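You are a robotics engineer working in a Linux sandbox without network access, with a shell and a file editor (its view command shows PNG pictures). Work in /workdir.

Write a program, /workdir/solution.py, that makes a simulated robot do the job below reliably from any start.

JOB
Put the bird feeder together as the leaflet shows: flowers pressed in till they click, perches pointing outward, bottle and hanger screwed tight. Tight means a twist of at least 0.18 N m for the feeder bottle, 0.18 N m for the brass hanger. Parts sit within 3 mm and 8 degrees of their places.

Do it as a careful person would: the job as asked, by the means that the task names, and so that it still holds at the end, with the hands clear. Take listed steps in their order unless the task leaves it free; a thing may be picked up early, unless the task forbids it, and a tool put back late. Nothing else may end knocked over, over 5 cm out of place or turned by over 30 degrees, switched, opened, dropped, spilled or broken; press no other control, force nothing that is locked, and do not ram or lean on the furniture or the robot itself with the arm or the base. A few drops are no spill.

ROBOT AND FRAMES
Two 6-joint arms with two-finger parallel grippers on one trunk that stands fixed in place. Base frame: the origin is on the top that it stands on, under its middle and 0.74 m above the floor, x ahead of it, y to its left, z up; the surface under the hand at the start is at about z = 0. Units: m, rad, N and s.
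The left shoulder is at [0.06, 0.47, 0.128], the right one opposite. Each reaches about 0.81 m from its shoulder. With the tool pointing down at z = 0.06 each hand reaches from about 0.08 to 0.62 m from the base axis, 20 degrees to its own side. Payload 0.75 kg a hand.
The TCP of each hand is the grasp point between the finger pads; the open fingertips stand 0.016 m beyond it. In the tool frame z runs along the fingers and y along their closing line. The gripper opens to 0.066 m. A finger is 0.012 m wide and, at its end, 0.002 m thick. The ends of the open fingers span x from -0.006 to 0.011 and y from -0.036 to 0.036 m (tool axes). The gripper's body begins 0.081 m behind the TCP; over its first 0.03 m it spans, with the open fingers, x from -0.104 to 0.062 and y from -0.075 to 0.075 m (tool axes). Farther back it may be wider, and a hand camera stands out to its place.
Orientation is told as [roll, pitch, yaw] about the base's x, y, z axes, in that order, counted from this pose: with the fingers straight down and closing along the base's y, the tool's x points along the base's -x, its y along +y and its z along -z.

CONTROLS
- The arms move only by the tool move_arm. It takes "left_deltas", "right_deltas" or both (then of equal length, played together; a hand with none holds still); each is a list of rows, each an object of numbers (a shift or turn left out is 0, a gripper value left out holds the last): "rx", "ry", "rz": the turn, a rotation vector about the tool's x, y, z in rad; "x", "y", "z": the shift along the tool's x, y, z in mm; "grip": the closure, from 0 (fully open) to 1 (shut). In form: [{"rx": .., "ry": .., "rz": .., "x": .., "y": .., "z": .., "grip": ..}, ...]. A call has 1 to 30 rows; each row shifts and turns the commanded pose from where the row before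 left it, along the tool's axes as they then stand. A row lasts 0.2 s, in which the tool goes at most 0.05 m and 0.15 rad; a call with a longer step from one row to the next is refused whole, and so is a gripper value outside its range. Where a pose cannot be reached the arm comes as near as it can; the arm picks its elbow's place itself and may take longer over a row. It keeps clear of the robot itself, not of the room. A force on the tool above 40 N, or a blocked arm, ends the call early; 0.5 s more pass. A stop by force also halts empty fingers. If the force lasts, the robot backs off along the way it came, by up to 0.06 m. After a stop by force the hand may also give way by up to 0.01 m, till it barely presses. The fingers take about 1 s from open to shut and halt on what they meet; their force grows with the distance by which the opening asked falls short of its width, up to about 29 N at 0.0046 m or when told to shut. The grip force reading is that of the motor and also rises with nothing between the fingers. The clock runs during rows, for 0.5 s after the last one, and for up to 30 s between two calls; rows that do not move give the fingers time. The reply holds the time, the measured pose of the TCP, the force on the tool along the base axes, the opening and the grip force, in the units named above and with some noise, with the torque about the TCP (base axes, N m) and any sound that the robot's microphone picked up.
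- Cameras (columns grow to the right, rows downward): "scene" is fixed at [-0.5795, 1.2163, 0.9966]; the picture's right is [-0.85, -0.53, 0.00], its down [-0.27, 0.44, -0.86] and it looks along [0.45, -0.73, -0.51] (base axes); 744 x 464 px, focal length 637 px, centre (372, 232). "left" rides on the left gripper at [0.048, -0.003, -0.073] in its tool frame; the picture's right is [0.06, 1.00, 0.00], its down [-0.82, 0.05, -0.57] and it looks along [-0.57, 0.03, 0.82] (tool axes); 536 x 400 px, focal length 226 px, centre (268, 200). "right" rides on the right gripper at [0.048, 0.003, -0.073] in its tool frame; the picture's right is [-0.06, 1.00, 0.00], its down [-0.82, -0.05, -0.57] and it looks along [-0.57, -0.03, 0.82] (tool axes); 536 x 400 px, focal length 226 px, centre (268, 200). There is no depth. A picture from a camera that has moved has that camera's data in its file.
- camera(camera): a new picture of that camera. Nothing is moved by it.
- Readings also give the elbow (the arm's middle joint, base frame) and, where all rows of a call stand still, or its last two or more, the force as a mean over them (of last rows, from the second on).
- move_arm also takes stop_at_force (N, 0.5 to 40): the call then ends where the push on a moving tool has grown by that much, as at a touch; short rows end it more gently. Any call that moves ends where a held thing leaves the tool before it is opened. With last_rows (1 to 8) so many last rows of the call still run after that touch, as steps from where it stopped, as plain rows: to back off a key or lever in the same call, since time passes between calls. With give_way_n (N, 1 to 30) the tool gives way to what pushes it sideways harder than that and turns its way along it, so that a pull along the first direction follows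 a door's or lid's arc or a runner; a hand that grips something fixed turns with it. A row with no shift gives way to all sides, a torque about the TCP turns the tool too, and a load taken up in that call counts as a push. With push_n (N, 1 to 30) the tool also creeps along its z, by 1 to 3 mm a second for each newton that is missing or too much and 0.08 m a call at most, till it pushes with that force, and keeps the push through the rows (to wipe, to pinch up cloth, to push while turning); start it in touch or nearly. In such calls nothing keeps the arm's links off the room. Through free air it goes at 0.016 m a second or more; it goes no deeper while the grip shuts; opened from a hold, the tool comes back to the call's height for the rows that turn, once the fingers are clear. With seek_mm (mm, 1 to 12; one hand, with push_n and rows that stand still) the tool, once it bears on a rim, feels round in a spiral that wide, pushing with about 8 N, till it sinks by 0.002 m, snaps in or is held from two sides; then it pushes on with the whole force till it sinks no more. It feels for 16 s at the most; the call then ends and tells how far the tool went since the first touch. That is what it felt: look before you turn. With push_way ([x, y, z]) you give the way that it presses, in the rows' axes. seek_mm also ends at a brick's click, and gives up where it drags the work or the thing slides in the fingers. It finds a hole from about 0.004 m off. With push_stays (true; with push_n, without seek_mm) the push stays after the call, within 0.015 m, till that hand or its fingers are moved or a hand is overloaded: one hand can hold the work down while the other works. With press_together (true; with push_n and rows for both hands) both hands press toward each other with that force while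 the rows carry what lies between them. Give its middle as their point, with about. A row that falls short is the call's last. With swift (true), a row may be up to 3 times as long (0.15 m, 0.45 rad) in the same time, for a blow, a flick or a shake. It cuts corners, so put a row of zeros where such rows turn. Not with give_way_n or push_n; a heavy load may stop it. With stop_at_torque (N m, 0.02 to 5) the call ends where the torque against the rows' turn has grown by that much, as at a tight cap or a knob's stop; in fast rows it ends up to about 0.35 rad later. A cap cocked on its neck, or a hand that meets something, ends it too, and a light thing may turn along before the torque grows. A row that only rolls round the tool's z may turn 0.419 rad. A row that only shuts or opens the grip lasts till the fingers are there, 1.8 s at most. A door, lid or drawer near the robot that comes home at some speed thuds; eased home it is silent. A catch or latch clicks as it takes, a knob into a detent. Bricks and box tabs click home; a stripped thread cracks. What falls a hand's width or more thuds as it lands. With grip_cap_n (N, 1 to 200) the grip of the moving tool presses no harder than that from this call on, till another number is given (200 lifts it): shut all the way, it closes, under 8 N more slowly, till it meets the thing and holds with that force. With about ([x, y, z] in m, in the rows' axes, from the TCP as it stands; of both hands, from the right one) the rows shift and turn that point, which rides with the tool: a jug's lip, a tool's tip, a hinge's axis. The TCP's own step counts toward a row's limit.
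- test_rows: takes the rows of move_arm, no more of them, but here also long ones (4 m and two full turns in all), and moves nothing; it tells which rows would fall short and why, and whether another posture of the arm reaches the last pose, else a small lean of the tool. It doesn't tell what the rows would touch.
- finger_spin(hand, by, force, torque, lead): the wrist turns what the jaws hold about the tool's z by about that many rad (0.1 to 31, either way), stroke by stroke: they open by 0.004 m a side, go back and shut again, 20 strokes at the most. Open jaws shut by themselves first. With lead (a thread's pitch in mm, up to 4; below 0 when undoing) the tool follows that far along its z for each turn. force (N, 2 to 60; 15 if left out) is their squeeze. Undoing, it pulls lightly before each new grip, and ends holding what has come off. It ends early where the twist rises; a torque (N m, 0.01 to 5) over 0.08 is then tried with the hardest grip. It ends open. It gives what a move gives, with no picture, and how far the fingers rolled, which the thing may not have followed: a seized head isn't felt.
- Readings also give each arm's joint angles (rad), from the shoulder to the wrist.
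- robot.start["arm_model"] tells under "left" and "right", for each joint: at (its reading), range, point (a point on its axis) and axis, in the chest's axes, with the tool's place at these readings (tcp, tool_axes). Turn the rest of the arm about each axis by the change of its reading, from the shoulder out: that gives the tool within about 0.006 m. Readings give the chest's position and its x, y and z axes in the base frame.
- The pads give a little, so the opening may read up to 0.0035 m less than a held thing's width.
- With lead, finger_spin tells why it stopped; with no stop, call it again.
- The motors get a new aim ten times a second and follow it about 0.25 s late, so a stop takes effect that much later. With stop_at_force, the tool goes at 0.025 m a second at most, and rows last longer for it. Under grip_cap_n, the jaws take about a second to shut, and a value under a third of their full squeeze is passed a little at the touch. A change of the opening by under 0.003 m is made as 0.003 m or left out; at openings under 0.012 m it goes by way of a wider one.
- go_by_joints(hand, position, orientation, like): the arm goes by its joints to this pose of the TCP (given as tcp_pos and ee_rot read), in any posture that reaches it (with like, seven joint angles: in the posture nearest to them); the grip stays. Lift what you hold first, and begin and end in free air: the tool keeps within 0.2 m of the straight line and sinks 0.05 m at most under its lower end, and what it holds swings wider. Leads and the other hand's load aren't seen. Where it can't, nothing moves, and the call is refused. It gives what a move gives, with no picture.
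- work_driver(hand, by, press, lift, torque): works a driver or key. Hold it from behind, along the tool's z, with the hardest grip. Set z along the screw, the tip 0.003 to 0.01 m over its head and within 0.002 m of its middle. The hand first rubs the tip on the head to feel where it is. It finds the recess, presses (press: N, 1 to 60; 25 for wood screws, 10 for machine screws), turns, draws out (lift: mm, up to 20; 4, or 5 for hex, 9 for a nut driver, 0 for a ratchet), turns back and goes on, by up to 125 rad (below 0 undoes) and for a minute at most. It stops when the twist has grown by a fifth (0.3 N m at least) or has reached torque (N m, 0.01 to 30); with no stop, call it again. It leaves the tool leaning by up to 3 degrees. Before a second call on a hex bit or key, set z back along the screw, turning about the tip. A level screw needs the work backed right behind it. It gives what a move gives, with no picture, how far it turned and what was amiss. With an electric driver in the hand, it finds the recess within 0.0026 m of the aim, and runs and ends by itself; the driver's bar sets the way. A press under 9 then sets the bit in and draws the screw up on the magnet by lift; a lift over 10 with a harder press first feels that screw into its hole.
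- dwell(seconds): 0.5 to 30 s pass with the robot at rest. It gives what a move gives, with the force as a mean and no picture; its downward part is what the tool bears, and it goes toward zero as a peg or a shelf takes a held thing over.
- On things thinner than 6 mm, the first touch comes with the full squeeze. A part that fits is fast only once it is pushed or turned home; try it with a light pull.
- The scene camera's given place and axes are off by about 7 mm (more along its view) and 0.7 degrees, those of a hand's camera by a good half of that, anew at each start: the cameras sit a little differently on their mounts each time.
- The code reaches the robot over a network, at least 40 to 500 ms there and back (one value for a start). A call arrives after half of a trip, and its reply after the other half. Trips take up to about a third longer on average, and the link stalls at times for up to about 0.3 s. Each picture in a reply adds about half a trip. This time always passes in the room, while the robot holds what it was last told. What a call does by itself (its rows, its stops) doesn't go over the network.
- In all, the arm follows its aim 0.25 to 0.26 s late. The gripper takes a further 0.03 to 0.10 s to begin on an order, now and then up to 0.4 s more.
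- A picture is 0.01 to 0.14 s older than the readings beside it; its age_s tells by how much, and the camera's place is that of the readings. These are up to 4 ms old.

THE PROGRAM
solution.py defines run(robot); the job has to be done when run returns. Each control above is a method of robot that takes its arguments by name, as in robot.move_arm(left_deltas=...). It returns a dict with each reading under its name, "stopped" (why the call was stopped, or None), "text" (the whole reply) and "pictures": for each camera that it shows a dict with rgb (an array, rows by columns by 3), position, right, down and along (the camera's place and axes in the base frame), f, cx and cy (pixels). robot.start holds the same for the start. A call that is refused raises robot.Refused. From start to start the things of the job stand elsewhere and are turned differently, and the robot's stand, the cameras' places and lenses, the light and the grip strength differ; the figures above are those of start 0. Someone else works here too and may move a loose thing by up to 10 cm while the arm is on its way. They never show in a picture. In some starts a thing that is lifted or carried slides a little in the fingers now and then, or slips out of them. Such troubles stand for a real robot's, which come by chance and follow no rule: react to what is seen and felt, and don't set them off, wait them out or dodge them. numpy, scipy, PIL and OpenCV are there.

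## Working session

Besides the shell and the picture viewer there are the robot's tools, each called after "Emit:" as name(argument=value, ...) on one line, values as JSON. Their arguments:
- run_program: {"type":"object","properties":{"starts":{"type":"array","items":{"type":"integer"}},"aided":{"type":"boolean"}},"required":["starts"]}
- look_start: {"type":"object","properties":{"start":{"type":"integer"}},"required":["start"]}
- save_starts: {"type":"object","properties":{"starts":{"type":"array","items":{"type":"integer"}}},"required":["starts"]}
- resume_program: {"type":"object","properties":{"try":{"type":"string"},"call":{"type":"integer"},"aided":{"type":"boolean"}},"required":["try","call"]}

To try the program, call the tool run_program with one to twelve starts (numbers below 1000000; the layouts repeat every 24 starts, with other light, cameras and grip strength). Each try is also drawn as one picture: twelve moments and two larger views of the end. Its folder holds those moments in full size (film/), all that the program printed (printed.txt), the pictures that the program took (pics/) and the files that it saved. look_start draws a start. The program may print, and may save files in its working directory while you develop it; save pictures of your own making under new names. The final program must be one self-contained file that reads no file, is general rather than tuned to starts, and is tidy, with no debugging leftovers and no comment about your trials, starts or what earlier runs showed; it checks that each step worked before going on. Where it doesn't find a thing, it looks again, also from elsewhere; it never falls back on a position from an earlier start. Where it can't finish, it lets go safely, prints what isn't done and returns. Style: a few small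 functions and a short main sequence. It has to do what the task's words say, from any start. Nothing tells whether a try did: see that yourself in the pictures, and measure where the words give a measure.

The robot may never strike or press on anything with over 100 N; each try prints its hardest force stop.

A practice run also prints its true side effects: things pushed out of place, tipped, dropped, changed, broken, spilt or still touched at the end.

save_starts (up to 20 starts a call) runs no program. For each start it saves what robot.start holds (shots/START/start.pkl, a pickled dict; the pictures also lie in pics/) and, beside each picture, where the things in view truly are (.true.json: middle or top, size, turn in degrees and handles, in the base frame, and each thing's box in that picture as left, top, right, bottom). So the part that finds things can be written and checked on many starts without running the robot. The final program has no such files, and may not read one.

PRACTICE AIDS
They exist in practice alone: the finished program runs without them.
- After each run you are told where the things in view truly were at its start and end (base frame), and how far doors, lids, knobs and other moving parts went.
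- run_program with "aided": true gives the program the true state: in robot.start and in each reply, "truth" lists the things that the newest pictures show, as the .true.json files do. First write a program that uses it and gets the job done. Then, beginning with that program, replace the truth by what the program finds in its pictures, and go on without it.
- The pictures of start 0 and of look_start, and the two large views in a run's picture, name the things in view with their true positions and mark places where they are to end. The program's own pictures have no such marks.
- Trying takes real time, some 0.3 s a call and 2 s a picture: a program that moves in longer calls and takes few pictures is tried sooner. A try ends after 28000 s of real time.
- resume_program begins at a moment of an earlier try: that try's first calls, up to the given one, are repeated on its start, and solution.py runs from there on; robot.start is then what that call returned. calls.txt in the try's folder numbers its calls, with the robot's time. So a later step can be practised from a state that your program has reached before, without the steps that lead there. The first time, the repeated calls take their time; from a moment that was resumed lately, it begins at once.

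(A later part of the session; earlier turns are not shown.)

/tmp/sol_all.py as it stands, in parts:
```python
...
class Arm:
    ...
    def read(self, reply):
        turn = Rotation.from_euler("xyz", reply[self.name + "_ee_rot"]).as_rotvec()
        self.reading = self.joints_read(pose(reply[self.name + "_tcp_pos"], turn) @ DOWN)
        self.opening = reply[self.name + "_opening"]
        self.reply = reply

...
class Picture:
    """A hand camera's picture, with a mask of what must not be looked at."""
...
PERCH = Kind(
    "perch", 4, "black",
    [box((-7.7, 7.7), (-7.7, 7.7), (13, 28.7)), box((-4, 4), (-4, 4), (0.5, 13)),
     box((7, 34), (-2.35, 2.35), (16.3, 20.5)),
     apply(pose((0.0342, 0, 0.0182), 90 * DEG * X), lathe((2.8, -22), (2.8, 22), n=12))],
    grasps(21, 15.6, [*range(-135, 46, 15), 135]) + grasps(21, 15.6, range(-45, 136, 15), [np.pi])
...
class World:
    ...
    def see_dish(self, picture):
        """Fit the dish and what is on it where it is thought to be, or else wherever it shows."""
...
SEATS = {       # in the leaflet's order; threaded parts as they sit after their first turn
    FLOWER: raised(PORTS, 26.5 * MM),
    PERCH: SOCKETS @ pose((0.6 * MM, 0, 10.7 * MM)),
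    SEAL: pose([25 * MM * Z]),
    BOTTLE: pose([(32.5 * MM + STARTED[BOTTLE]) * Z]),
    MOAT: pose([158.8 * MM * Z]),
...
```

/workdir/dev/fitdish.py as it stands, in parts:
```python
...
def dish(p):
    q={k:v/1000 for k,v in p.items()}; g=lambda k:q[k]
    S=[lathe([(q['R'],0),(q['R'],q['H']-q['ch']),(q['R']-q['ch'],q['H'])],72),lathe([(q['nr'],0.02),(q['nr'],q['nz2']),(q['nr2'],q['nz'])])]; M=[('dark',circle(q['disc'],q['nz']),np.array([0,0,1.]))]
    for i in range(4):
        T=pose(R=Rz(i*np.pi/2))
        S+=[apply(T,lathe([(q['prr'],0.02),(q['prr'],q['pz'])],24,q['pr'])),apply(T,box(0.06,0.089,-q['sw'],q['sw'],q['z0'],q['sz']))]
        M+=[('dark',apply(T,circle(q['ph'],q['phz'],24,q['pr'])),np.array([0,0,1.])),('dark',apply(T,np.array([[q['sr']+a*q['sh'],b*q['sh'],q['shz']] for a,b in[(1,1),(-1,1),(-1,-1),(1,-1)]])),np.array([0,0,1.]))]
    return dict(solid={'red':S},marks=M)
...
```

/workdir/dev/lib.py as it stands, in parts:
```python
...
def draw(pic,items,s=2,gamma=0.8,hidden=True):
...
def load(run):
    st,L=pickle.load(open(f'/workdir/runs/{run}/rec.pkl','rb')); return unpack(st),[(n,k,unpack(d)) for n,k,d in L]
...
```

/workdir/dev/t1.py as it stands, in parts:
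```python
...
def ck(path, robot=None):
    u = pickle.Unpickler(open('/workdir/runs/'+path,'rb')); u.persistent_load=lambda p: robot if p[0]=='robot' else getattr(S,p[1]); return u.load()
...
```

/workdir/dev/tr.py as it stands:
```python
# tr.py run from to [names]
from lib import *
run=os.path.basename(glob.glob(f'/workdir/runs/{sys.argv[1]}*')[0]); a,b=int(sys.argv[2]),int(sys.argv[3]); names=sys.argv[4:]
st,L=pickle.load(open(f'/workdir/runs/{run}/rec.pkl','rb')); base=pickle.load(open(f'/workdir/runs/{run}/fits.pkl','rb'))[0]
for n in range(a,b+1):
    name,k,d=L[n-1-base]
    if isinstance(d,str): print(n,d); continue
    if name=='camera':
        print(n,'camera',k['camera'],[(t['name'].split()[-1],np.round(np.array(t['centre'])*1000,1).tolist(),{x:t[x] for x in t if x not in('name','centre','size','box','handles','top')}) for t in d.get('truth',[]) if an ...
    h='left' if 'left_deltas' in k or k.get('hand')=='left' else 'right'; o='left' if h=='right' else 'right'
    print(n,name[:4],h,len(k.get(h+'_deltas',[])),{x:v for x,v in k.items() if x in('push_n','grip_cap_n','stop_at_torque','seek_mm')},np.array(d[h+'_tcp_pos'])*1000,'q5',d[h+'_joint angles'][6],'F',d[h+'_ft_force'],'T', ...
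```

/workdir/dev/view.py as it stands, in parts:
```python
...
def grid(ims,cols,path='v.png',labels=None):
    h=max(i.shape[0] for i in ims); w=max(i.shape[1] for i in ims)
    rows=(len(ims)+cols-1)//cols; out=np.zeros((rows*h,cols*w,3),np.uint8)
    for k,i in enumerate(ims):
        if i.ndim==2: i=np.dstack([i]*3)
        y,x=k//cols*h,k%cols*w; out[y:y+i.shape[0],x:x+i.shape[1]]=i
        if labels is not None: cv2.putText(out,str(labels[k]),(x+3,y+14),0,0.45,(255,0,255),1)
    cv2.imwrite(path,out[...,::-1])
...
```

View /workdir/v.png

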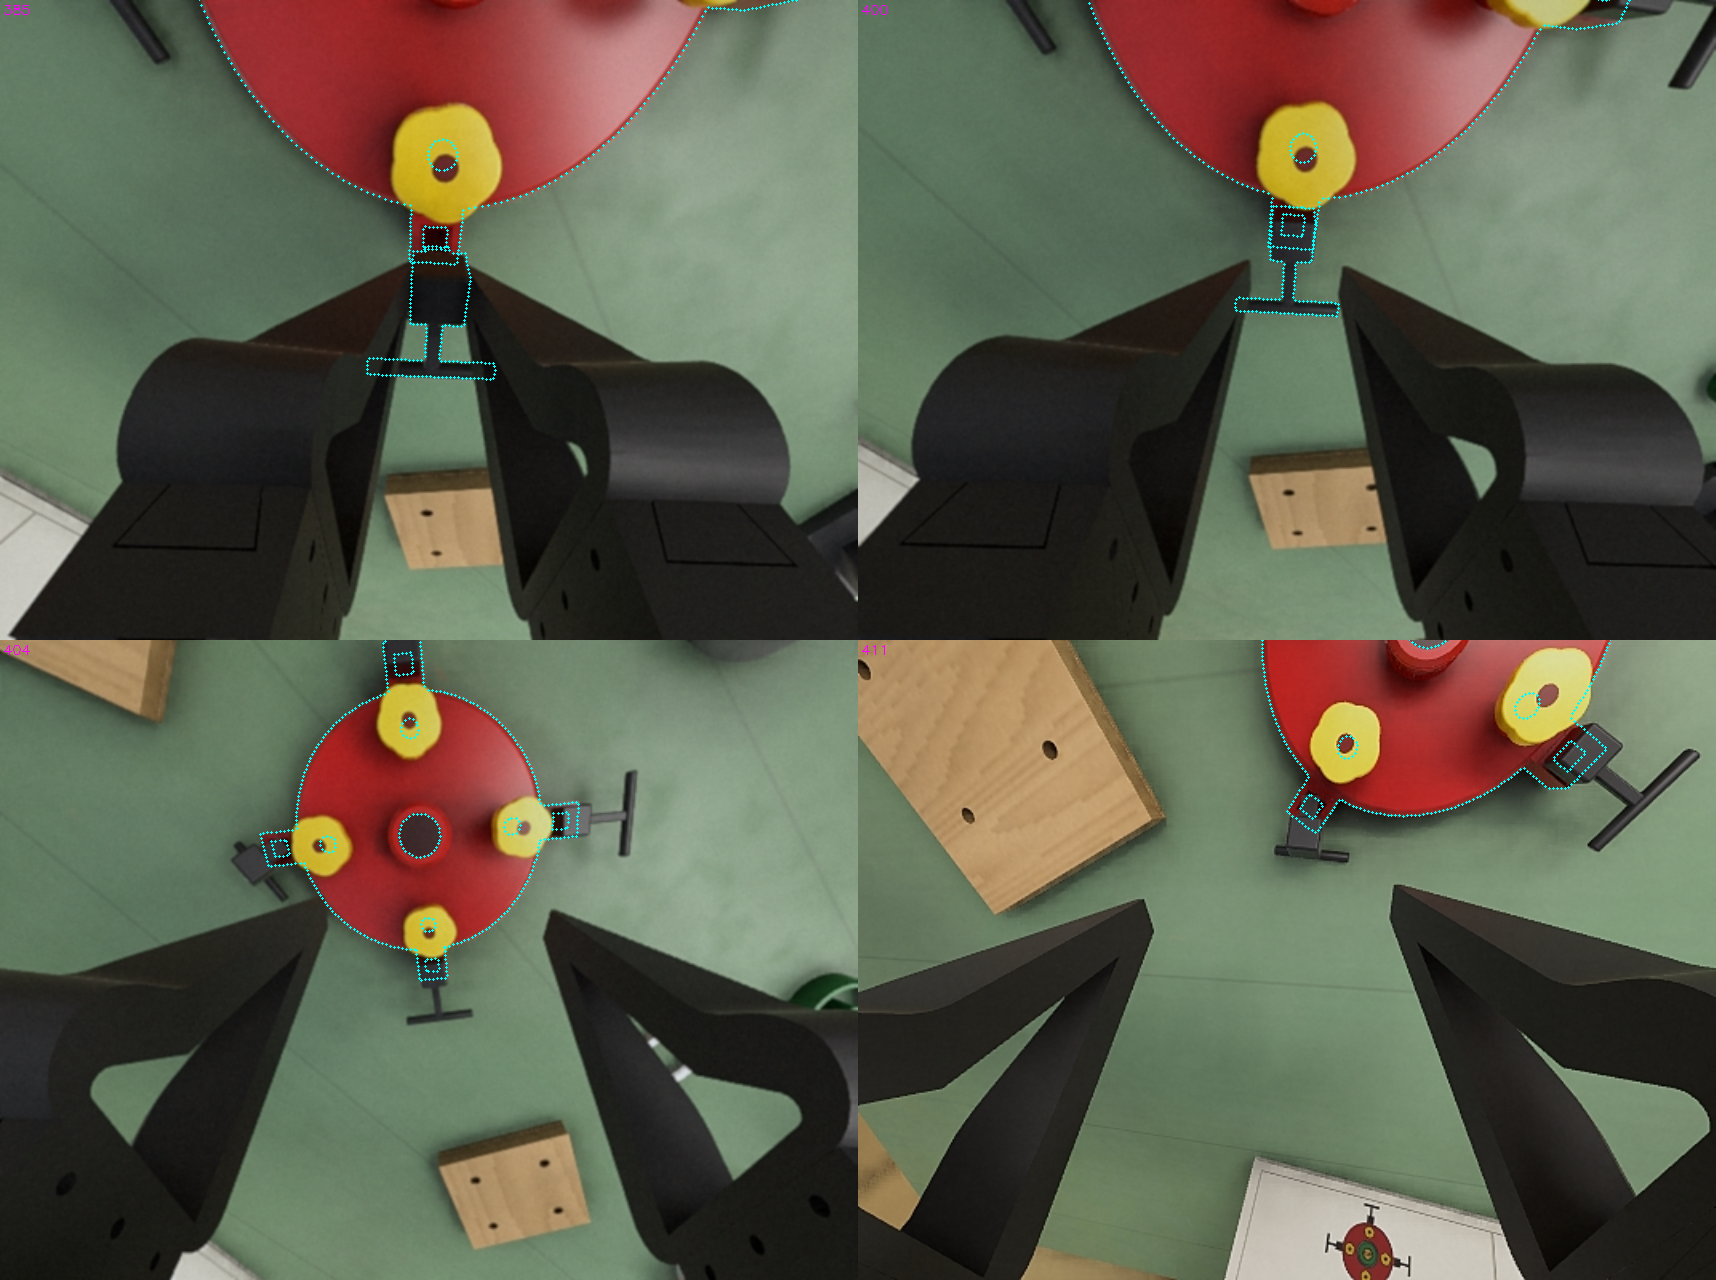

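```bash
cd /workdir/dev; cat t1.py | head -30; cat lib.py | head -60; sed -n '/^class Picture/,/^class Fit/p' ../src/c_vision.py; sed -n '/^PERCH/,/^SEAL/p' ../src/d_parts.py; sed -n '/^class Kind/,/^[A-Z]/p' ../src/d_parts.py
```

```text
from lib import *; from sol import *
import pickle
def ck(path, robot=None):
    u = pickle.Unpickler(open('/workdir/runs/'+path,'rb')); u.persistent_load=lambda p: robot if p[0]=='robot' else getattr(S,p[1]); return u.load()
if __name__=='__main__':
    st,L=load('014_start0'); ims=[]
    for name,n in (('held0',152),('held2',207),('held3',232),('held4',261),('held4',268),('held5',286),('held5',291),('held6',311),('held6',316),('held7',337)):
        _,(w,arm,seat)=ck(f'014_start0/ck_{name}.pkl')
        w.fitted=w.fitted[1:]
        for i in range(n-1,0,-1):
            if L[i-1][0]!='camera': arm.read(L[i-1][2]); break
        p=Picture(arm,L[n-1][2]['pictures'][arm.name]); held=arm.held; kind=held.part.kind
        fit=Fit(p,kind,p.tool@held.T,IN_FINGERS,18,p.tool@pose(PAD)); held.part.T=fit.T
        f=Fit(p.without([q.body for q in w.loose]),DISH,w.dish.T,STANDING,24,riders=w.fitted)
        if f is None: print(n,None); continue
        m=inv(f.T@seat)@fit.T; d=inv(w.dish.T)@f.T
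        print(n,round(f.quality,2),round(f.support),'dish',f.T[:3,3]*1000,rotvec(f.T)/DEG,'over',m[:3,3]*1000,rotvec(m)/DEG)
        ims.append(draw(p,[(DISH,f.T)]+[(k,f.T@T) for k,T in w.fitted],1,hidden=False))
    grid(ims[-6:],3,'/workdir/v.png')
import glob,pickle,sys,os,cv2,numpy as np,types
cv2.setNumThreads(1)
np.set_printoptions(precision=3,suppress=True,linewidth=220)
sys.path.insert(0,'/workdir/dev')
from view import grid,crop
def source(): return ''.join(open(f).read() for f in sorted(glob.glob(os.environ.get('SRC','/workdir/src')+'/*.py')))
S=types.ModuleType('sol'); sys.modules['sol']=S; open('/tmp/sol_all.py','w').write(source()); S.say=print; exec(compile(source(),'/tmp/sol_all.py','exec'),S.__dict__)
def draw(pic,items,s=2,gamma=0.8,hidden=True):
    im=cv2.resize((255*(pic.rgb/255.)**gamma).astype(np.uint8),None,fx=s,fy=s,interpolation=cv2.INTER_CUBIC)
    if hidden:
        cs=cv2.findContours(cv2.resize(pic.hidden,None,fx=s,fy=s,interpolation=cv2.INTER_NEAREST),cv2.RETR_LIST,cv2.CHAIN_APPROX_SIMPLE)[0]; cv2.drawContours(im,cs,-1,(255,0,255),1)
    for kind,T in items:
        for c,P,N in pic.expected_edges(kind,T):
            for u in (pic.project(P,T)[0]+.5)*s-.5:
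                if abs(u).max()<1e4: cv2.circle(im,(int(round(u[0])),int(round(u[1]))),1 if s>1 else 0,(0,255,255) if c==kind.colour else (255,255,255),-1)
    return im
def unpack(d):
    if isinstance(d,dict) and d.get('pictures'):
        for p in d['pictures'].values():
            if p['rgb'].ndim<3: p['rgb']=cv2.imdecode(p['rgb'],1)
    return d
def load(run):
    st,L=pickle.load(open(f'/workdir/runs/{run}/rec.pkl','rb')); return unpack(st),[(n,k,unpack(d)) for n,k,d in L]
class End(BaseException): pass
class Replay:
    class Refused(Exception): pass
    def __init__(s,run): s.start,s.L=load(run); s.i=0
    def __getattr__(s,n):
        def g(**k):
            if s.i>=len(s.L) or s.L[s.i][0]!=n: raise End(s.i)
            d=s.L[s.i][2]; s.i+=1
            if isinstance(d,str): raise s.Refused(d)
            return d
        return g
class Dry:
    """kinematic stand-in that returns the start pictures"""
    class Refused(Exception): pass
    def __init__(s,start):
        s.start=start; s.d=dict(start,stopped=None); s.T={h:S.pose(start[h+'_tcp_pos'],S.Rotation.from_euler('xyz',start[h+'_ee_rot']).as_rotvec())@S.DOWN for h in('left','right')}; s.n=0
    def out(s):
        for h,T in s.T.items(): s.d[h+'_tcp_pos']=T[:3,3].tolist(); s.d[h+'_ee_rot']=S.Rotation.from_matrix((T@S.DOWN)[:3,:3]).as_euler('xyz').tolist()
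        return dict(s.d)
    def move_arm(s,**k):
        for h in s.T:
            for r in k.get(h+'_deltas',[]):
                t=np.array([r.get(a,0) for a in 'xyz'])/1000; v=[r.get('r'+a,0) for a in 'xyz']; assert np.linalg.norm(t)<=.05 and np.linalg.norm(v)<=.15,(t,v)
                s.T[h]=s.T[h]@S.pose(t,v); s.n+=1
        return s.out()
    def go_by_joints(s,hand,position,orientation,like): s.T[hand]=S.pose(position,S.Rotation.from_euler('xyz',orientation).as_rotvec())@S.DOWN; return s.out()
    def camera(s,camera): return s.start
import json
def truth(s):
    th=[]
    for c in ['scene','left','right']:
        for t in json.load(open(f'/workdir/shots/{s%24}/pics/000_{c}.true.json'))['things']:
            if not any(t['name']==u['name'] and t['centre']==u['centre'] for u in th): th.append(t)
    return th
def pictures_of(run,n=None):
    r=Replay(run); w=S.World(r); P=[]
    for name,k,d in r.L:
class Picture:
    """A hand camera's picture, with a mask of what must not be looked at."""

    def __init__(self, arm, data):
        self.arm, self.f = arm, data["f"]
        self.middle = np.array([data["cx"], data["cy"]]) - 0.5
        self.reading = arm.joints_read(camera_pose(data) @ inv(arm.given_mount))
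        self.opening = arm.opening
        self.rgb = np.ascontiguousarray(data["rgb"], np.uint8)
        self.size = self.rgb.shape[:2]
        some = self.rgb[::4, ::4].reshape(-1, 3)
        r, g, b = some.T
        top = some[(g > 1.08 * r) & (g > 1.03 * b) & (r > 0.6 * g) & (g > 60)]
        if len(top) > 300:
            arm.balance = np.float32(TABLE / np.median(top, axis=0))
        self.colour = functools.partial(colour_map, Tones(self.rgb, arm.balance))
        self.place()

    def place(self):
        """Work out the camera's pose with the arm's present calibration."""
        self.tool = self.arm.forward(self.reading + self.arm.offset)
        self.eye = self.tool @ self.arm.mount
        self.view = inv(self.eye)
        self.hidden = np.ones(self.size, np.uint8)
        self.hidden[2:-2, 2:-2] = 0
        fingers = finger(1, self.opening) + finger(-1, self.opening)
        self.hidden = self.without([(fingers, self.tool)]).hidden

    def project(self, points, T=np.eye(4)):
        p = apply(self.view @ T, points)
        return p[..., :2] / np.maximum(p[..., 2:], 0.001) * self.f + self.middle, p[..., 2]

    def on_level(self, pixel, height):
        ray = self.eye[:3, :3] @ np.r_[(pixel - self.middle) / self.f, 1]
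        return self.eye[:3, 3] + ray * (height - self.eye[2, 3]) / min(ray[2], -0.01)

    def silhouette(self, pieces, T):
        mask = np.zeros(self.size, np.uint8)
        for piece in pieces:
            pixels, depth = self.project(piece, T)
            if depth.min() > 0.005:
                hull = cv2.convexHull((16 * pixels).astype(np.int32))
                cv2.fillConvexPoly(mask, hull, 1, shift=4)
        return mask

    def without(self, bodies):
        """The same picture with some (pieces, pose) bodies masked out."""
        other = copy.copy(self)
        for pieces, T in bodies:
            other.hidden = other.hidden | cv2.dilate(self.silhouette(pieces, T), np.ones((5, 5)))
        return other

    def rim(self, corners, T):
        """Points along a convex figure's outline, and their outward normals in the picture."""
        pixels, depth = self.project(corners, T)
        if depth.min() < 0.01:
            return np.zeros((0, 3)), np.zeros((0, 2))
        i = cv2.convexHull(pixels.astype(np.float32), returnPoints=False).ravel()
        j = np.roll(i, -1)
        sides = pixels[j] - pixels[i]
        lengths = norm(sides, axis=1) + 1e-9
        ends = np.cumsum(lengths)
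        n = int(np.clip(ends[-1] / 2.5, 4, 400))
        along = (np.arange(n) + 0.5) * ends[-1] / n
        k = np.searchsorted(ends, along)
        i, j, t = i[k], j[k], 1 - (ends[k] - along) / lengths[k]
        t = t * depth[i] / (t * depth[i] + (1 - t) * depth[j])
        return (corners[i] + t[:, None] * (corners[j] - corners[i]),
                sides[k, ::-1] * (1, -1) / lengths[k, None])

    def shows(self, pixels):
        return sample(self.hidden, pixels[:, None])[:, 0] == 0

    def expected_edges(self, kind, T):
        """The outline and the marks of a part, as (colour, points, normals)."""
        points, normals = map(np.vstack, zip(*[self.rim(piece, T) for piece in kind.pieces]))
        if len(points):
            beside = self.project(points, T)[0] + 2 * normals
            free = sample(self.silhouette(kind.pieces, T), beside[:, None])[:, 0] == 0
            yield kind.colour, points[free], normals[free]
        eye = apply(inv(T), self.eye[:3, 3])
        for colour, corners in kind.marks:
            sight = eye - corners.mean(0)
            if sight[2] > 0.35 * norm(sight):
                yield (colour, *self.rim(corners, T))

    def find_edges(self, colour, pixels, normals, reach):
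        """Where a colour ends along each normal, and how clearly."""
        steps = np.arange(-reach - 2, reach + 2.1)
        c = sample(self.colour(colour), pixels[:, None] + steps[:, None] * normals[:, None])
        fall = (c[:, :-4] + c[:, 1:-3] - c[:, 3:-1] - c[:, 4:]) / 2
        best = np.argmax(fall * (1 - 0.4 * (steps[2:-2] / reach) ** 2), axis=1)
        edges = pixels + steps[best + 2, None] * normals
        for _ in range(2):
            across = np.arange(-2.25, 2.3, 0.5)[:, None] * normals[:, None]
            c = sample(self.rgb, edges[:, None] + across).astype(float)
            inner, outer = c[:, :2].mean(1, keepdims=True), c[:, -2:].mean(1, keepdims=True)
            share = ((c - outer) * (inner - outer)).sum(2) / (((inner - outer) ** 2).sum(2) + 1)
            edges = edges + (np.clip(share, 0, 1).sum(1, keepdims=True) / 2 - 2.5) * normals
        clear = ramp(fall[np.arange(len(best)), best], 0.15, 0.5)
        return edges, clear * self.shows(edges + 2 * normals)

    def match(self, kind, T, reach):
        """Points on a part's edges, their normals, where they show and how clearly."""
        found = [(np.zeros((0, 3)), np.zeros((0, 2)), np.zeros((0, 2)), np.zeros(0))]
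        for colour, points, normals in self.expected_edges(kind, T):
            pixels = self.project(points, T)[0]
            seen = self.shows(pixels + 2 * normals) if len(points) else np.zeros(0, bool)
            if seen.any():
                found.append((apply(T, points[seen]), normals[seen],
                              *self.find_edges(colour, pixels[seen], normals[seen], reach)))
        return found


class Fit:
PERCH = Kind(
    "perch", 4, "black",
    [box((-7.7, 7.7), (-7.7, 7.7), (13, 28.7)), box((-4, 4), (-4, 4), (0.5, 13)),
     box((7, 34), (-2.35, 2.35), (16.3, 20.5)),
     apply(pose((0.0342, 0, 0.0182), 90 * DEG * X), lathe((2.8, -22), (2.8, 22), n=12))],
    grasps(21, 15.6, [*range(-135, 46, 15), 135]) + grasps(21, 15.6, range(-45, 136, 15), [np.pi])
    + grasps(24.5, 15.6, (-30, 0, 30), FLIPS, 2)
    + grasps(27, 15.6, (-55, -45, 45, 55), CROSSWISE, 2, shift=SHALLOW)
    + grasps(33, 5.6, (-20, 0, 20), CROSSWISE, 1, False, axis=pose(18.2 * MM * Z) @ ON_SIDE),
    rests=[turned(Y, 26 * DEG), UPRIGHT, resting(X), resting((0.33, 0.94, 0)),
           resting((0.33, -0.94, 0)), turned(Y, 166 * DEG)],
    stands=[turned(Y, 26 * DEG), resting(X)], repeats=1)
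SEAL = Kind(
class Kind:
    """A kind of part: its looks, the ways it lies or may be put down, and its grasps."""

    def __init__(self, name, count, colour, pieces, grasps, marks=(), rests=(UPRIGHT,),
                 stands=(UPRIGHT,), repeats=ROUND, brightness=(0, 9), squeeze=200, firm=False,
                 clarity=0.42):
        self.name, self.count, self.colour, self.brightness = name, count, colour, brightness
        self.clarity = clarity      # the least quality of a fit that counts as a sighting
        self.pieces, self.marks, self.repeats, self.firm = pieces, marks, repeats, firm
        self.rests, self.stands, self.grasps, self.squeeze = rests, stands, grasps, squeeze
        self.spins = turned(Z, around(24 if repeats == ROUND else 1))
        self.corners = np.vstack(pieces)
        self.centre = (self.corners.min(0) + self.corners.max(0)) / 2
        self.radius = norm(self.corners - self.centre, axis=1).max()
        self.skin = skin(pieces, self.radius / 5)

    def headings(self, rest, n):
        """The part lying like this, at those of n turns about the vertical that differ."""
        different = n // self.repeats if abs(rest[2, 2]) > 0.99 else n
        return turned(Z, around(n)[:max(different, 1)]) @ rest

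    def grounded(self, T, place=None):
        """The pose let down onto the table, with the part's centre over a place if given."""
        shift = np.zeros(T.shape[:-2] + (3,))
        shift[..., 2] = -apply(T, self.corners)[..., 2].min(-1)
        if place is not None:
            shift[..., :2] = place[:2] - apply(T, self.centre)[..., :2]
        return pose(shift) @ T

    def settled(self, T):
        """The poses into which the part rocks when it is let go at some poses."""
        ups = np.array([(rest @ turn)[2, :3] for rest in self.rests for turn in turned(Z, around(2))])
        up = (T[:, :3, :3] @ ups[(T[:, 2, :3] @ ups.T).argmax(1), :, None])[..., 0]
        centre = pose(apply(T, self.centre))
        return self.grounded(centre @ pose(turn=np.cross(up, Z)) @ inv(centre) @ T)


def resting(up):
    """The turn that brings a direction of a part to the top."""
    axis = np.cross(up, Z)
    return turned(axis / norm(axis), np.arccos(up[2] / norm(up)))


def copies(poses, *pieces):
    return [apply(T, piece) for T in poses for piece in pieces]


PORTS = turned(Z, around(4)) @ pose(50 * MM * X)
```

```bash
cd /workdir/dev; cat > t60.py <<'E'
from t1 import *
st,L=load('034_start148')
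_,(w,)=ck('034_start148/ck_perch3.pkl')
_,(w2,)=ck('034_start148/ck_perch2.pkl')
print(_, w.dish.T[:3,3], len(w.fitted), len(w2.fitted))
def pic(w,n):
    arm=[a for a in w.arms if a.name==L[n-1][1]['camera']][0]
    for i in range(n-1,0,-1):
        if L[i-1][0]!='camera': arm.read(L[i-1][2]); break
    return Picture(arm,L[n-1][2]['pictures'][arm.name])
if __name__=='__main__':
    ims=[]
    for n in (331,347,373,375,385,400):
        p=pic(w,n); f=w.see_dish(p); T=f.T if f else w.dish.T
        ims.append(draw(p,[(PERCH,T@s) for s in SEATS[PERCH]],1.3,hidden=False))
    grid(ims,3,'/workdir/v.png')
E
python t60.py; python tr.py 034_start148 316 392 | cut -c1-150
```

```text
316 [ 0.226 -0.013  0.   ] 7 6
316 camera right []
317 move right 2 {'grip_cap_n': 200} [157.8  32.7  81.4] q5 -1.285 F [2.9, 14.4, 2.3] T [-0.33, 0.12, 0.0] op 0.0658 | [299.1 475.5 301.5] [0.1, 0.2, 
318 go_b right 0 {} [158.5  32.7  89. ] q5 -1.285 F [1.2, 0.6, -8.0] T [0.36, -0.02, -0.01] op 0.0658 | [299.  475.5 301.5] [0.8, -0.1, -0.6] 0.01
319 move right 28 {} [ 489.2 -443.5   90. ] q5 -1.33 F [-1.1, 1.0, -1.3] T [-0.07, -0.08, -0.06] op 0.0658 | [299.  475.5 301.5] [0.3, 0.1, -0.1] 0.0
320 camera right []
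321 move right 10 {} [ 471.5 -395.3  101.3] q5 -0.562 F [9.7, 2.3, 0.3] T [-0.11, 0.37, -0.08] op 0.0658 | [299.  475.5 301.5] [-1.1, -0.4, 0.3] 0.01
322 camera right []
323 move right 2 {'grip_cap_n': 200} [ 471.4 -395.2  101.5] q5 -0.562 F [2.9, 1.8, -2.4] T [-0.03, -0.16, 0.07] op 0.0279 | [299.  475.5 301.5] [0.4, 
324 move right 17 {} [ 425.8 -386.9   59.7] q5 -1.11 F [0.7, 0.8, -0.1] T [-0.22, 0.09, -0.3] op 0.0279 | [299.  475.5 301.6] [0.0, 0.2, -0.4] -0.02
325 camera right []
326 move right 7 {} [ 435.1 -398.2   41. ] q5 -1.103 F [-4.3, -2.8, -1.2] T [-0.19, 0.01, -0.1] op 0.0279 | [299.  475.5 301.6] [0.3, -0.3, -0.6] -0.0
327 move right 7 {} [ 442.6 -405.9   29.9] q5 -1.072 F [-0.9, -0.7, 0.7] T [-0.1, 0.07, -0.17] op 0.0279 | [299.  475.5 301.6] [-0.3, 0.5, -0.4] -0.02
328 move right 2 {'grip_cap_n': 200} [ 442.8 -405.8   30. ] q5 -1.072 F [-4.6, -2.9, -0.4] T [0.01, -0.04, 0.08] op 0.0148 | [299.  475.5 301.6] [-0.3
329 move right 6 {} [ 442.9 -405.1   43.1] q5 -1.126 F [2.2, -0.6, -3.6] T [-0.09, -0.04, 0.03] op 0.0148 | [299.  475.5 301.6] [-0.7, -0.3, -0.4] 0.0
330 move right 24 {} [175.4 -82.8  69.1] q5 -2.684 F [0.1, -5.3, -1.5] T [0.24, -0.01, 0.06] op 0.0148 | [299.  475.5 301.6] [-0.1, 0.8, 0.0] 0.02
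331 camera right []
332 move right 5 {} [175.3 -84.5  64.6] q5 -2.717 F [-1.1, -4.5, -3.4] T [0.34, -0.09, 0.1] op 0.0148 | [299.  475.5 301.6] [0.0, -0.1, -0.9] 0.0
333 move right 2 {} [176.  -84.1  63.1] q5 -2.714 F [0.7, 1.8, 5.4] T [-0.39, 0.1, -0.06] op 0.0148 | [299.  475.5 301.6] [0.2, -0.5, 0.1] 0.03
334 move right 2 {} [175.6 -84.8  60.5] q5 -2.71 F [0.2, -1.5, 5.3] T [-0.38, 0.15, -0.08] op 0.0148 | [299.  475.5 301.6] [0.7, -0.6, -0.2] -0.02
335 move right 2 {} [175.9 -84.3  59.6] q5 -2.71 F [1.1, 1.2, 5.6] T [-0.35, 0.13, -0.08] op 0.0148 | [299.  475.5 301.6] [-0.1, 0.1, 0.1] 0.02
336 move right 2 {} [175.9 -84.8  56.5] q5 -2.707 F [-0.2, 0.0, 6.7] T [-0.38, 0.1, -0.07] op 0.0148 | [299.  475.5 301.6] [-0.3, 0.6, 0.4] 0.03
337 move right 2 {} [175.8 -84.2  54.9] q5 -2.707 F [1.2, 0.0, 6.7] T [-0.36, 0.08, -0.08] op 0.0148 | [299.  475.5 301.6] [1.0, 0.4, -1.2] 0.02
338 move right 2 {} [175.8 -84.2  54.5] q5 -2.707 F [-0.8, 0.1, 11.0] T [-0.44, 0.14, -0.03] op 0.0148 | [299.  475.5 301.6] [0.2, 0.1, -0.8] -0.03
339 move right 2 {} [176.  -84.3  54. ] q5 -2.707 F [-1.7, -0.6, 17.1] T [-0.54, 0.18, -0.05] op 0.0148 | [299.  475.5 301.6] [-0.5, 0.0, -0.1] 0.0
340 move right 11 {} [176.5 -85.1  49. ] q5 -2.709 F [0.3, 2.4, 5.0] T [-0.43, -0.07, 0.05] op 0.0148 | [299.  475.5 301.6] [0.7, 0.4, -0.2] 0.0
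341 move right 2 {} [176.7 -85.6  46.7] q5 -2.705 F [-0.7, 0.5, 7.0] T [-0.41, 0.19, -0.06] op 0.0148 | [299.  475.5 301.6] [0.7, -0.5, 0.9] 0.0
342 move right 2 {} [176.9 -85.5  45.2] q5 -2.702 F [1.2, 0.1, 7.2] T [-0.41, 0.15, -0.07] op 0.0148 | [299.  475.5 301.6] [0.3, -0.2, -0.5] -0.04
343 move right 2 {} [176.6 -85.9  45.1] q5 -2.702 F [-1.8, -6.8, -4.1] T [0.35, -0.07, 0.08] op 0.0148 | [299.  475.5 301.6] [0.1, -0.3, 0.5] 0.02
344 camera right []
345 move right 2 {'grip_cap_n': 200} [177.2 -85.9  45.3] q5 -2.698 F [1.2, 1.8, -0.2] T [-0.27, 0.1, -0.06] op 0.0267 | [299.  475.5 301.6] [-0.2, -0.
346 move right 7 {} [171.1 -93.7  82.6] q5 -2.71 F [1.5, 6.7, -0.8] T [-0.31, 0.11, -0.02] op 0.0267 | [299.  475.5 301.6] [0.3, -0.6, 0.0] 0.01
347 camera right []
348 move right 2 {'grip_cap_n': 200} [171.  -93.8  82.6] q5 -2.71 F [0.5, 1.2, 0.1] T [-0.12, -0.02, -0.03] op 0.0658 | [299.  475.5 301.6] [0.4, -0.1
349 move right 16 {} [ 340.4 -281.3   97.2] q5 -2.674 F [-2.6, -2.3, -3.6] T [0.22, -0.26, 0.13] op 0.0658 | [299.  475.5 301.6] [-0.6, 0.2, 0.5] 0.01
350 camera right []
351 move right 11 {} [ 318.3 -329.6  109.5] q5 -2.48 F [3.2, 1.5, -2.1] T [0.08, -0.07, -0.02] op 0.0658 | [299.  475.5 301.6] [0.0, -1.0, -0.1] 0.0
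352 camera right []
353 move right 2 {'grip_cap_n': 200} [ 318.2 -329.4  109.8] q5 -2.477 F [4.7, 0.3, -2.4] T [0.19, -0.12, 0.04] op 0.0279 | [299.  475.5 301.6] [-0.2, 
354 move right 30 {} [ 325.2 -362.    79.2] q5 -0.681 F [-12.3, -2.3, -1.9] T [-0.03, -0.38, 0.04] op 0.0279 | [299.  475.5 301.6] [0.4, -0.3, -0.4] 0
355 move right 30 {} [ 367.2 -387.8   84.6] q5 1.105 F [-10.2, 2.9, 1.5] T [-0.27, -0.27, -0.07] op 0.0279 | [299.  475.5 301.6] [-0.1, -0.2, 0.2] -0.
356 move right 6 {} [ 369.4 -390.1   46.3] q5 1.114 F [-3.0, 0.2, -0.6] T [0.19, 0.12, 0.0] op 0.0279 | [299.  475.5 301.6] [0.7, 0.0, 0.0] 0.0
357 camera right []
358 move right 7 {} [ 364.3 -373.9   29.5] q5 1.084 F [-4.0, 1.0, -2.4] T [-0.18, -0.3, -0.23] op 0.0279 | [299.  475.5 301.6] [0.8, -0.7, -0.2] -0.02
359 move right 4 {} [ 363.2 -374.1   29.6] q5 1.087 F [-5.7, 0.4, -1.9] T [0.04, -0.07, -0.08] op 0.0279 | [299.  475.5 301.6] [0.3, -0.8, 0.4] -0.02
360 move right 7 {} [ 359.5 -362.3   18.8] q5 1.07 F [4.3, -0.6, -2.8] T [-0.06, -0.06, 0.09] op 0.0279 | [299.  475.5 301.6] [0.0, 0.3, -0.6] -0.01
361 move right 2 {'grip_cap_n': 200} [ 359.5 -362.4   18.9] q5 1.066 F [1.5, 0.4, 0.4] T [-0.01, 0.05, 0.04] op 0.0148 | [299.  475.5 301.6] [-0.2, 0.
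362 move right 6 {} [ 359.8 -363.6   32.3] q5 1.1 F [-1.4, 0.3, -5.2] T [-0.11, -0.25, -0.22] op 0.0148 | [299.  475.5 301.6] [-0.2, 0.1, 0.5] 0.01
363 move right 30 {} [ 172.8 -192.3   91.1] q5 -1.187 F [8.0, 7.8, -5.7] T [0.02, -0.19, -0.22] op 0.0148 | [299.  475.5 301.6] [0.1, -0.1, 0.4] 0.0
364 move right 13 {} [ 105.3 -178.3   57.8] q5 -1.929 F [-0.6, -1.1, -1.0] T [0.05, 0.12, 0.02] op 0.0148 | [299.  475.5 301.6] [0.0, 0.4, 0.1] -0.01
365 camera right []
366 move right 6 {} [ 106.  -179.1   44.7] q5 -1.962 F [-1.3, -0.6, -0.3] T [0.03, -0.21, -0.01] op 0.0148 | [299.  475.5 301.6] [0.6, 0.8, 0.3] 0.02
367 move right 7 {} [ 106.4 -178.3   37.5] q5 -1.976 F [0.3, -2.6, 4.0] T [-0.1, 0.13, 0.17] op 0.0148 | [299.  475.5 301.6] [-0.2, 0.2, 0.5] 0.02
368 move right 2 {'grip_cap_n': 200} [ 106.3 -178.6   37.1] q5 -1.981 F [-1.4, -1.7, 1.1] T [-0.12, 0.11, 0.18] op 0.0267 | [299.  475.5 301.6] [-0.6,
369 move right 7 {} [ 137.6 -181.5   61.4] q5 -1.953 F [0.9, 3.4, -3.7] T [-0.01, 0.16, -0.03] op 0.0267 | [299.  475.5 301.6] [0.1, -0.1, 0.0] 0.02
370 move right 2 {'grip_cap_n': 200} [ 137.6 -181.4   61.3] q5 -1.953 F [1.1, 0.8, 0.2] T [-0.05, 0.35, 0.08] op 0.0658 | [299.  475.5 301.6] [0.5, -0
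371 go_b right 0 {} [ 138.5 -181.2   70. ] q5 -1.932 F [-0.3, 1.2, -11.1] T [0.21, -0.23, -0.21] op 0.0658 | [299.  475.5 301.6] [-0.2, 0.9, -0.1] 0.0
372 move right 10 {} [ 154.6 -168.9   86.5] q5 -1.173 F [4.0, 5.7, -2.1] T [-0.07, 0.13, 0.0] op 0.0658 | [299.  475.5 301.6] [-0.2, 0.2, -0.4] -0.01
373 camera right []
374 move right 12 {} [ 108.  -145.7  105. ] q5 -0.155 F [0.9, 5.8, 2.4] T [-0.33, 0.1, -0.03] op 0.0658 | [299.  475.5 301.6] [-0.7, 0.6, 0.0] 0.02
375 camera right []
376 move left 2 {'grip_cap_n': 200} [299.  475.1 301.5] q5 0.002 F [1.1, 1.2, 2.1] T [-0.1, 0.01, -0.02] op 0.0274 | [ 107.9 -145.9  104.8] [1.1, 5.0,
377 move right 16 {} [ 299.5 -469.4  299.2] q5 -0.031 F [4.2, 0.7, 3.7] T [-0.06, 0.37, -0.08] op 0.0658 | [298.9 475.  301.4] [1.2, 0.2, 2.3] -0.05
378 move left 27 {} [ 105.3 -151.7   59.8] q5 2.354 F [0.6, -3.9, 0.0] T [0.4, 0.08, -0.08] op 0.0274 | [ 299.4 -469.6  299.3] [4.0, 0.6, 1.4] -0.05
379 camera left []
380 move left 7 {} [ 101.1 -162.6   37.3] q5 2.365 F [-0.7, 6.2, -1.4] T [-0.15, 0.01, 0.05] op 0.0274 | [ 299.4 -469.6  299.4] [3.8, 1.5, 1.8] -0.02
381 move left 7 {} [  97.  -169.6   22.6] q5 2.372 F [2.2, -13.7, 0.0] T [0.15, 0.1, -0.03] op 0.0274 | [ 299.3 -469.7  299.4] [3.7, 1.6, 1.3] -0.04
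382 move left 2 {'grip_cap_n': 200} [  97.1 -169.5   22.3] q5 2.372 F [3.2, -22.7, 1.7] T [0.45, 0.05, -0.07] op 0.0148 | [ 299.3 -469.7  299.5] [3.8,
383 move left 7 {} [  96.9 -169.    34.5] q5 2.382 F [-2.8, 18.4, -4.9] T [-0.39, -0.01, 0.07] op 0.0148 | [ 299.3 -469.7  299.5] [2.7, 1.3, 1.4] -0.0
384 move left 18 {} [273.1  58.3  66.2] q5 2.063 F [2.5, -3.6, 1.0] T [0.28, 0.29, 0.02] op 0.0148 | [ 299.2 -469.8  299.7] [3.6, 1.4, 1.4] -0.02
385 camera left []
386 move left 5 {} [273.2  57.2  59.8] q5 2.068 F [-4.3, 9.0, -3.7] T [-0.36, -0.08, 0.0] op 0.0148 | [ 299.2 -469.8  299.7] [2.5, 0.3, 0.2] -0.03
387 move left 2 {} [273.4  55.6  58.1] q5 2.068 F [1.6, -3.2, 6.8] T [0.4, 0.1, 0.01] op 0.0148 | [ 299.2 -469.8  299.7] [3.0, 1.4, 1.2] -0.07
388 move left 2 {} [273.3  55.8  55.6] q5 2.068 F [0.6, -2.5, 6.6] T [0.4, 0.1, -0.03] op 0.0148 | [ 299.2 -470.1  299.8] [2.4, 0.8, 1.0] -0.06
389 move left 2 {} [273.4  55.7  54.2] q5 2.068 F [0.8, -2.8, 7.4] T [0.4, 0.1, 0.01] op 0.0148 | [ 299.1 -470.1  299.8] [3.4, 0.0, 0.6] -0.01
390 move left 2 {} [273.2  56.1  51.9] q5 2.068 F [0.6, -3.5, 7.8] T [0.39, 0.11, 0.0] op 0.0148 | [ 299.1 -470.1  299.8] [2.2, 0.7, 0.5] -0.04
391 move left 2 {} [273.1  56.2  51.6] q5 2.068 F [0.2, -2.2, 9.4] T [0.4, 0.19, 0.01] op 0.0148 | [ 299.1 -470.1  299.9] [2.3, -0.3, -0.1] -0.05
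392 move left 2 {} [273.1  56.2  51.5] q5 2.068 F [1.7, -4.5, 13.6] T [0.46, 0.33, 0.07] op 0.0148 | [ 299.1 -470.1  299.9] [2.9, 0.6, 1.0] -0.03
```

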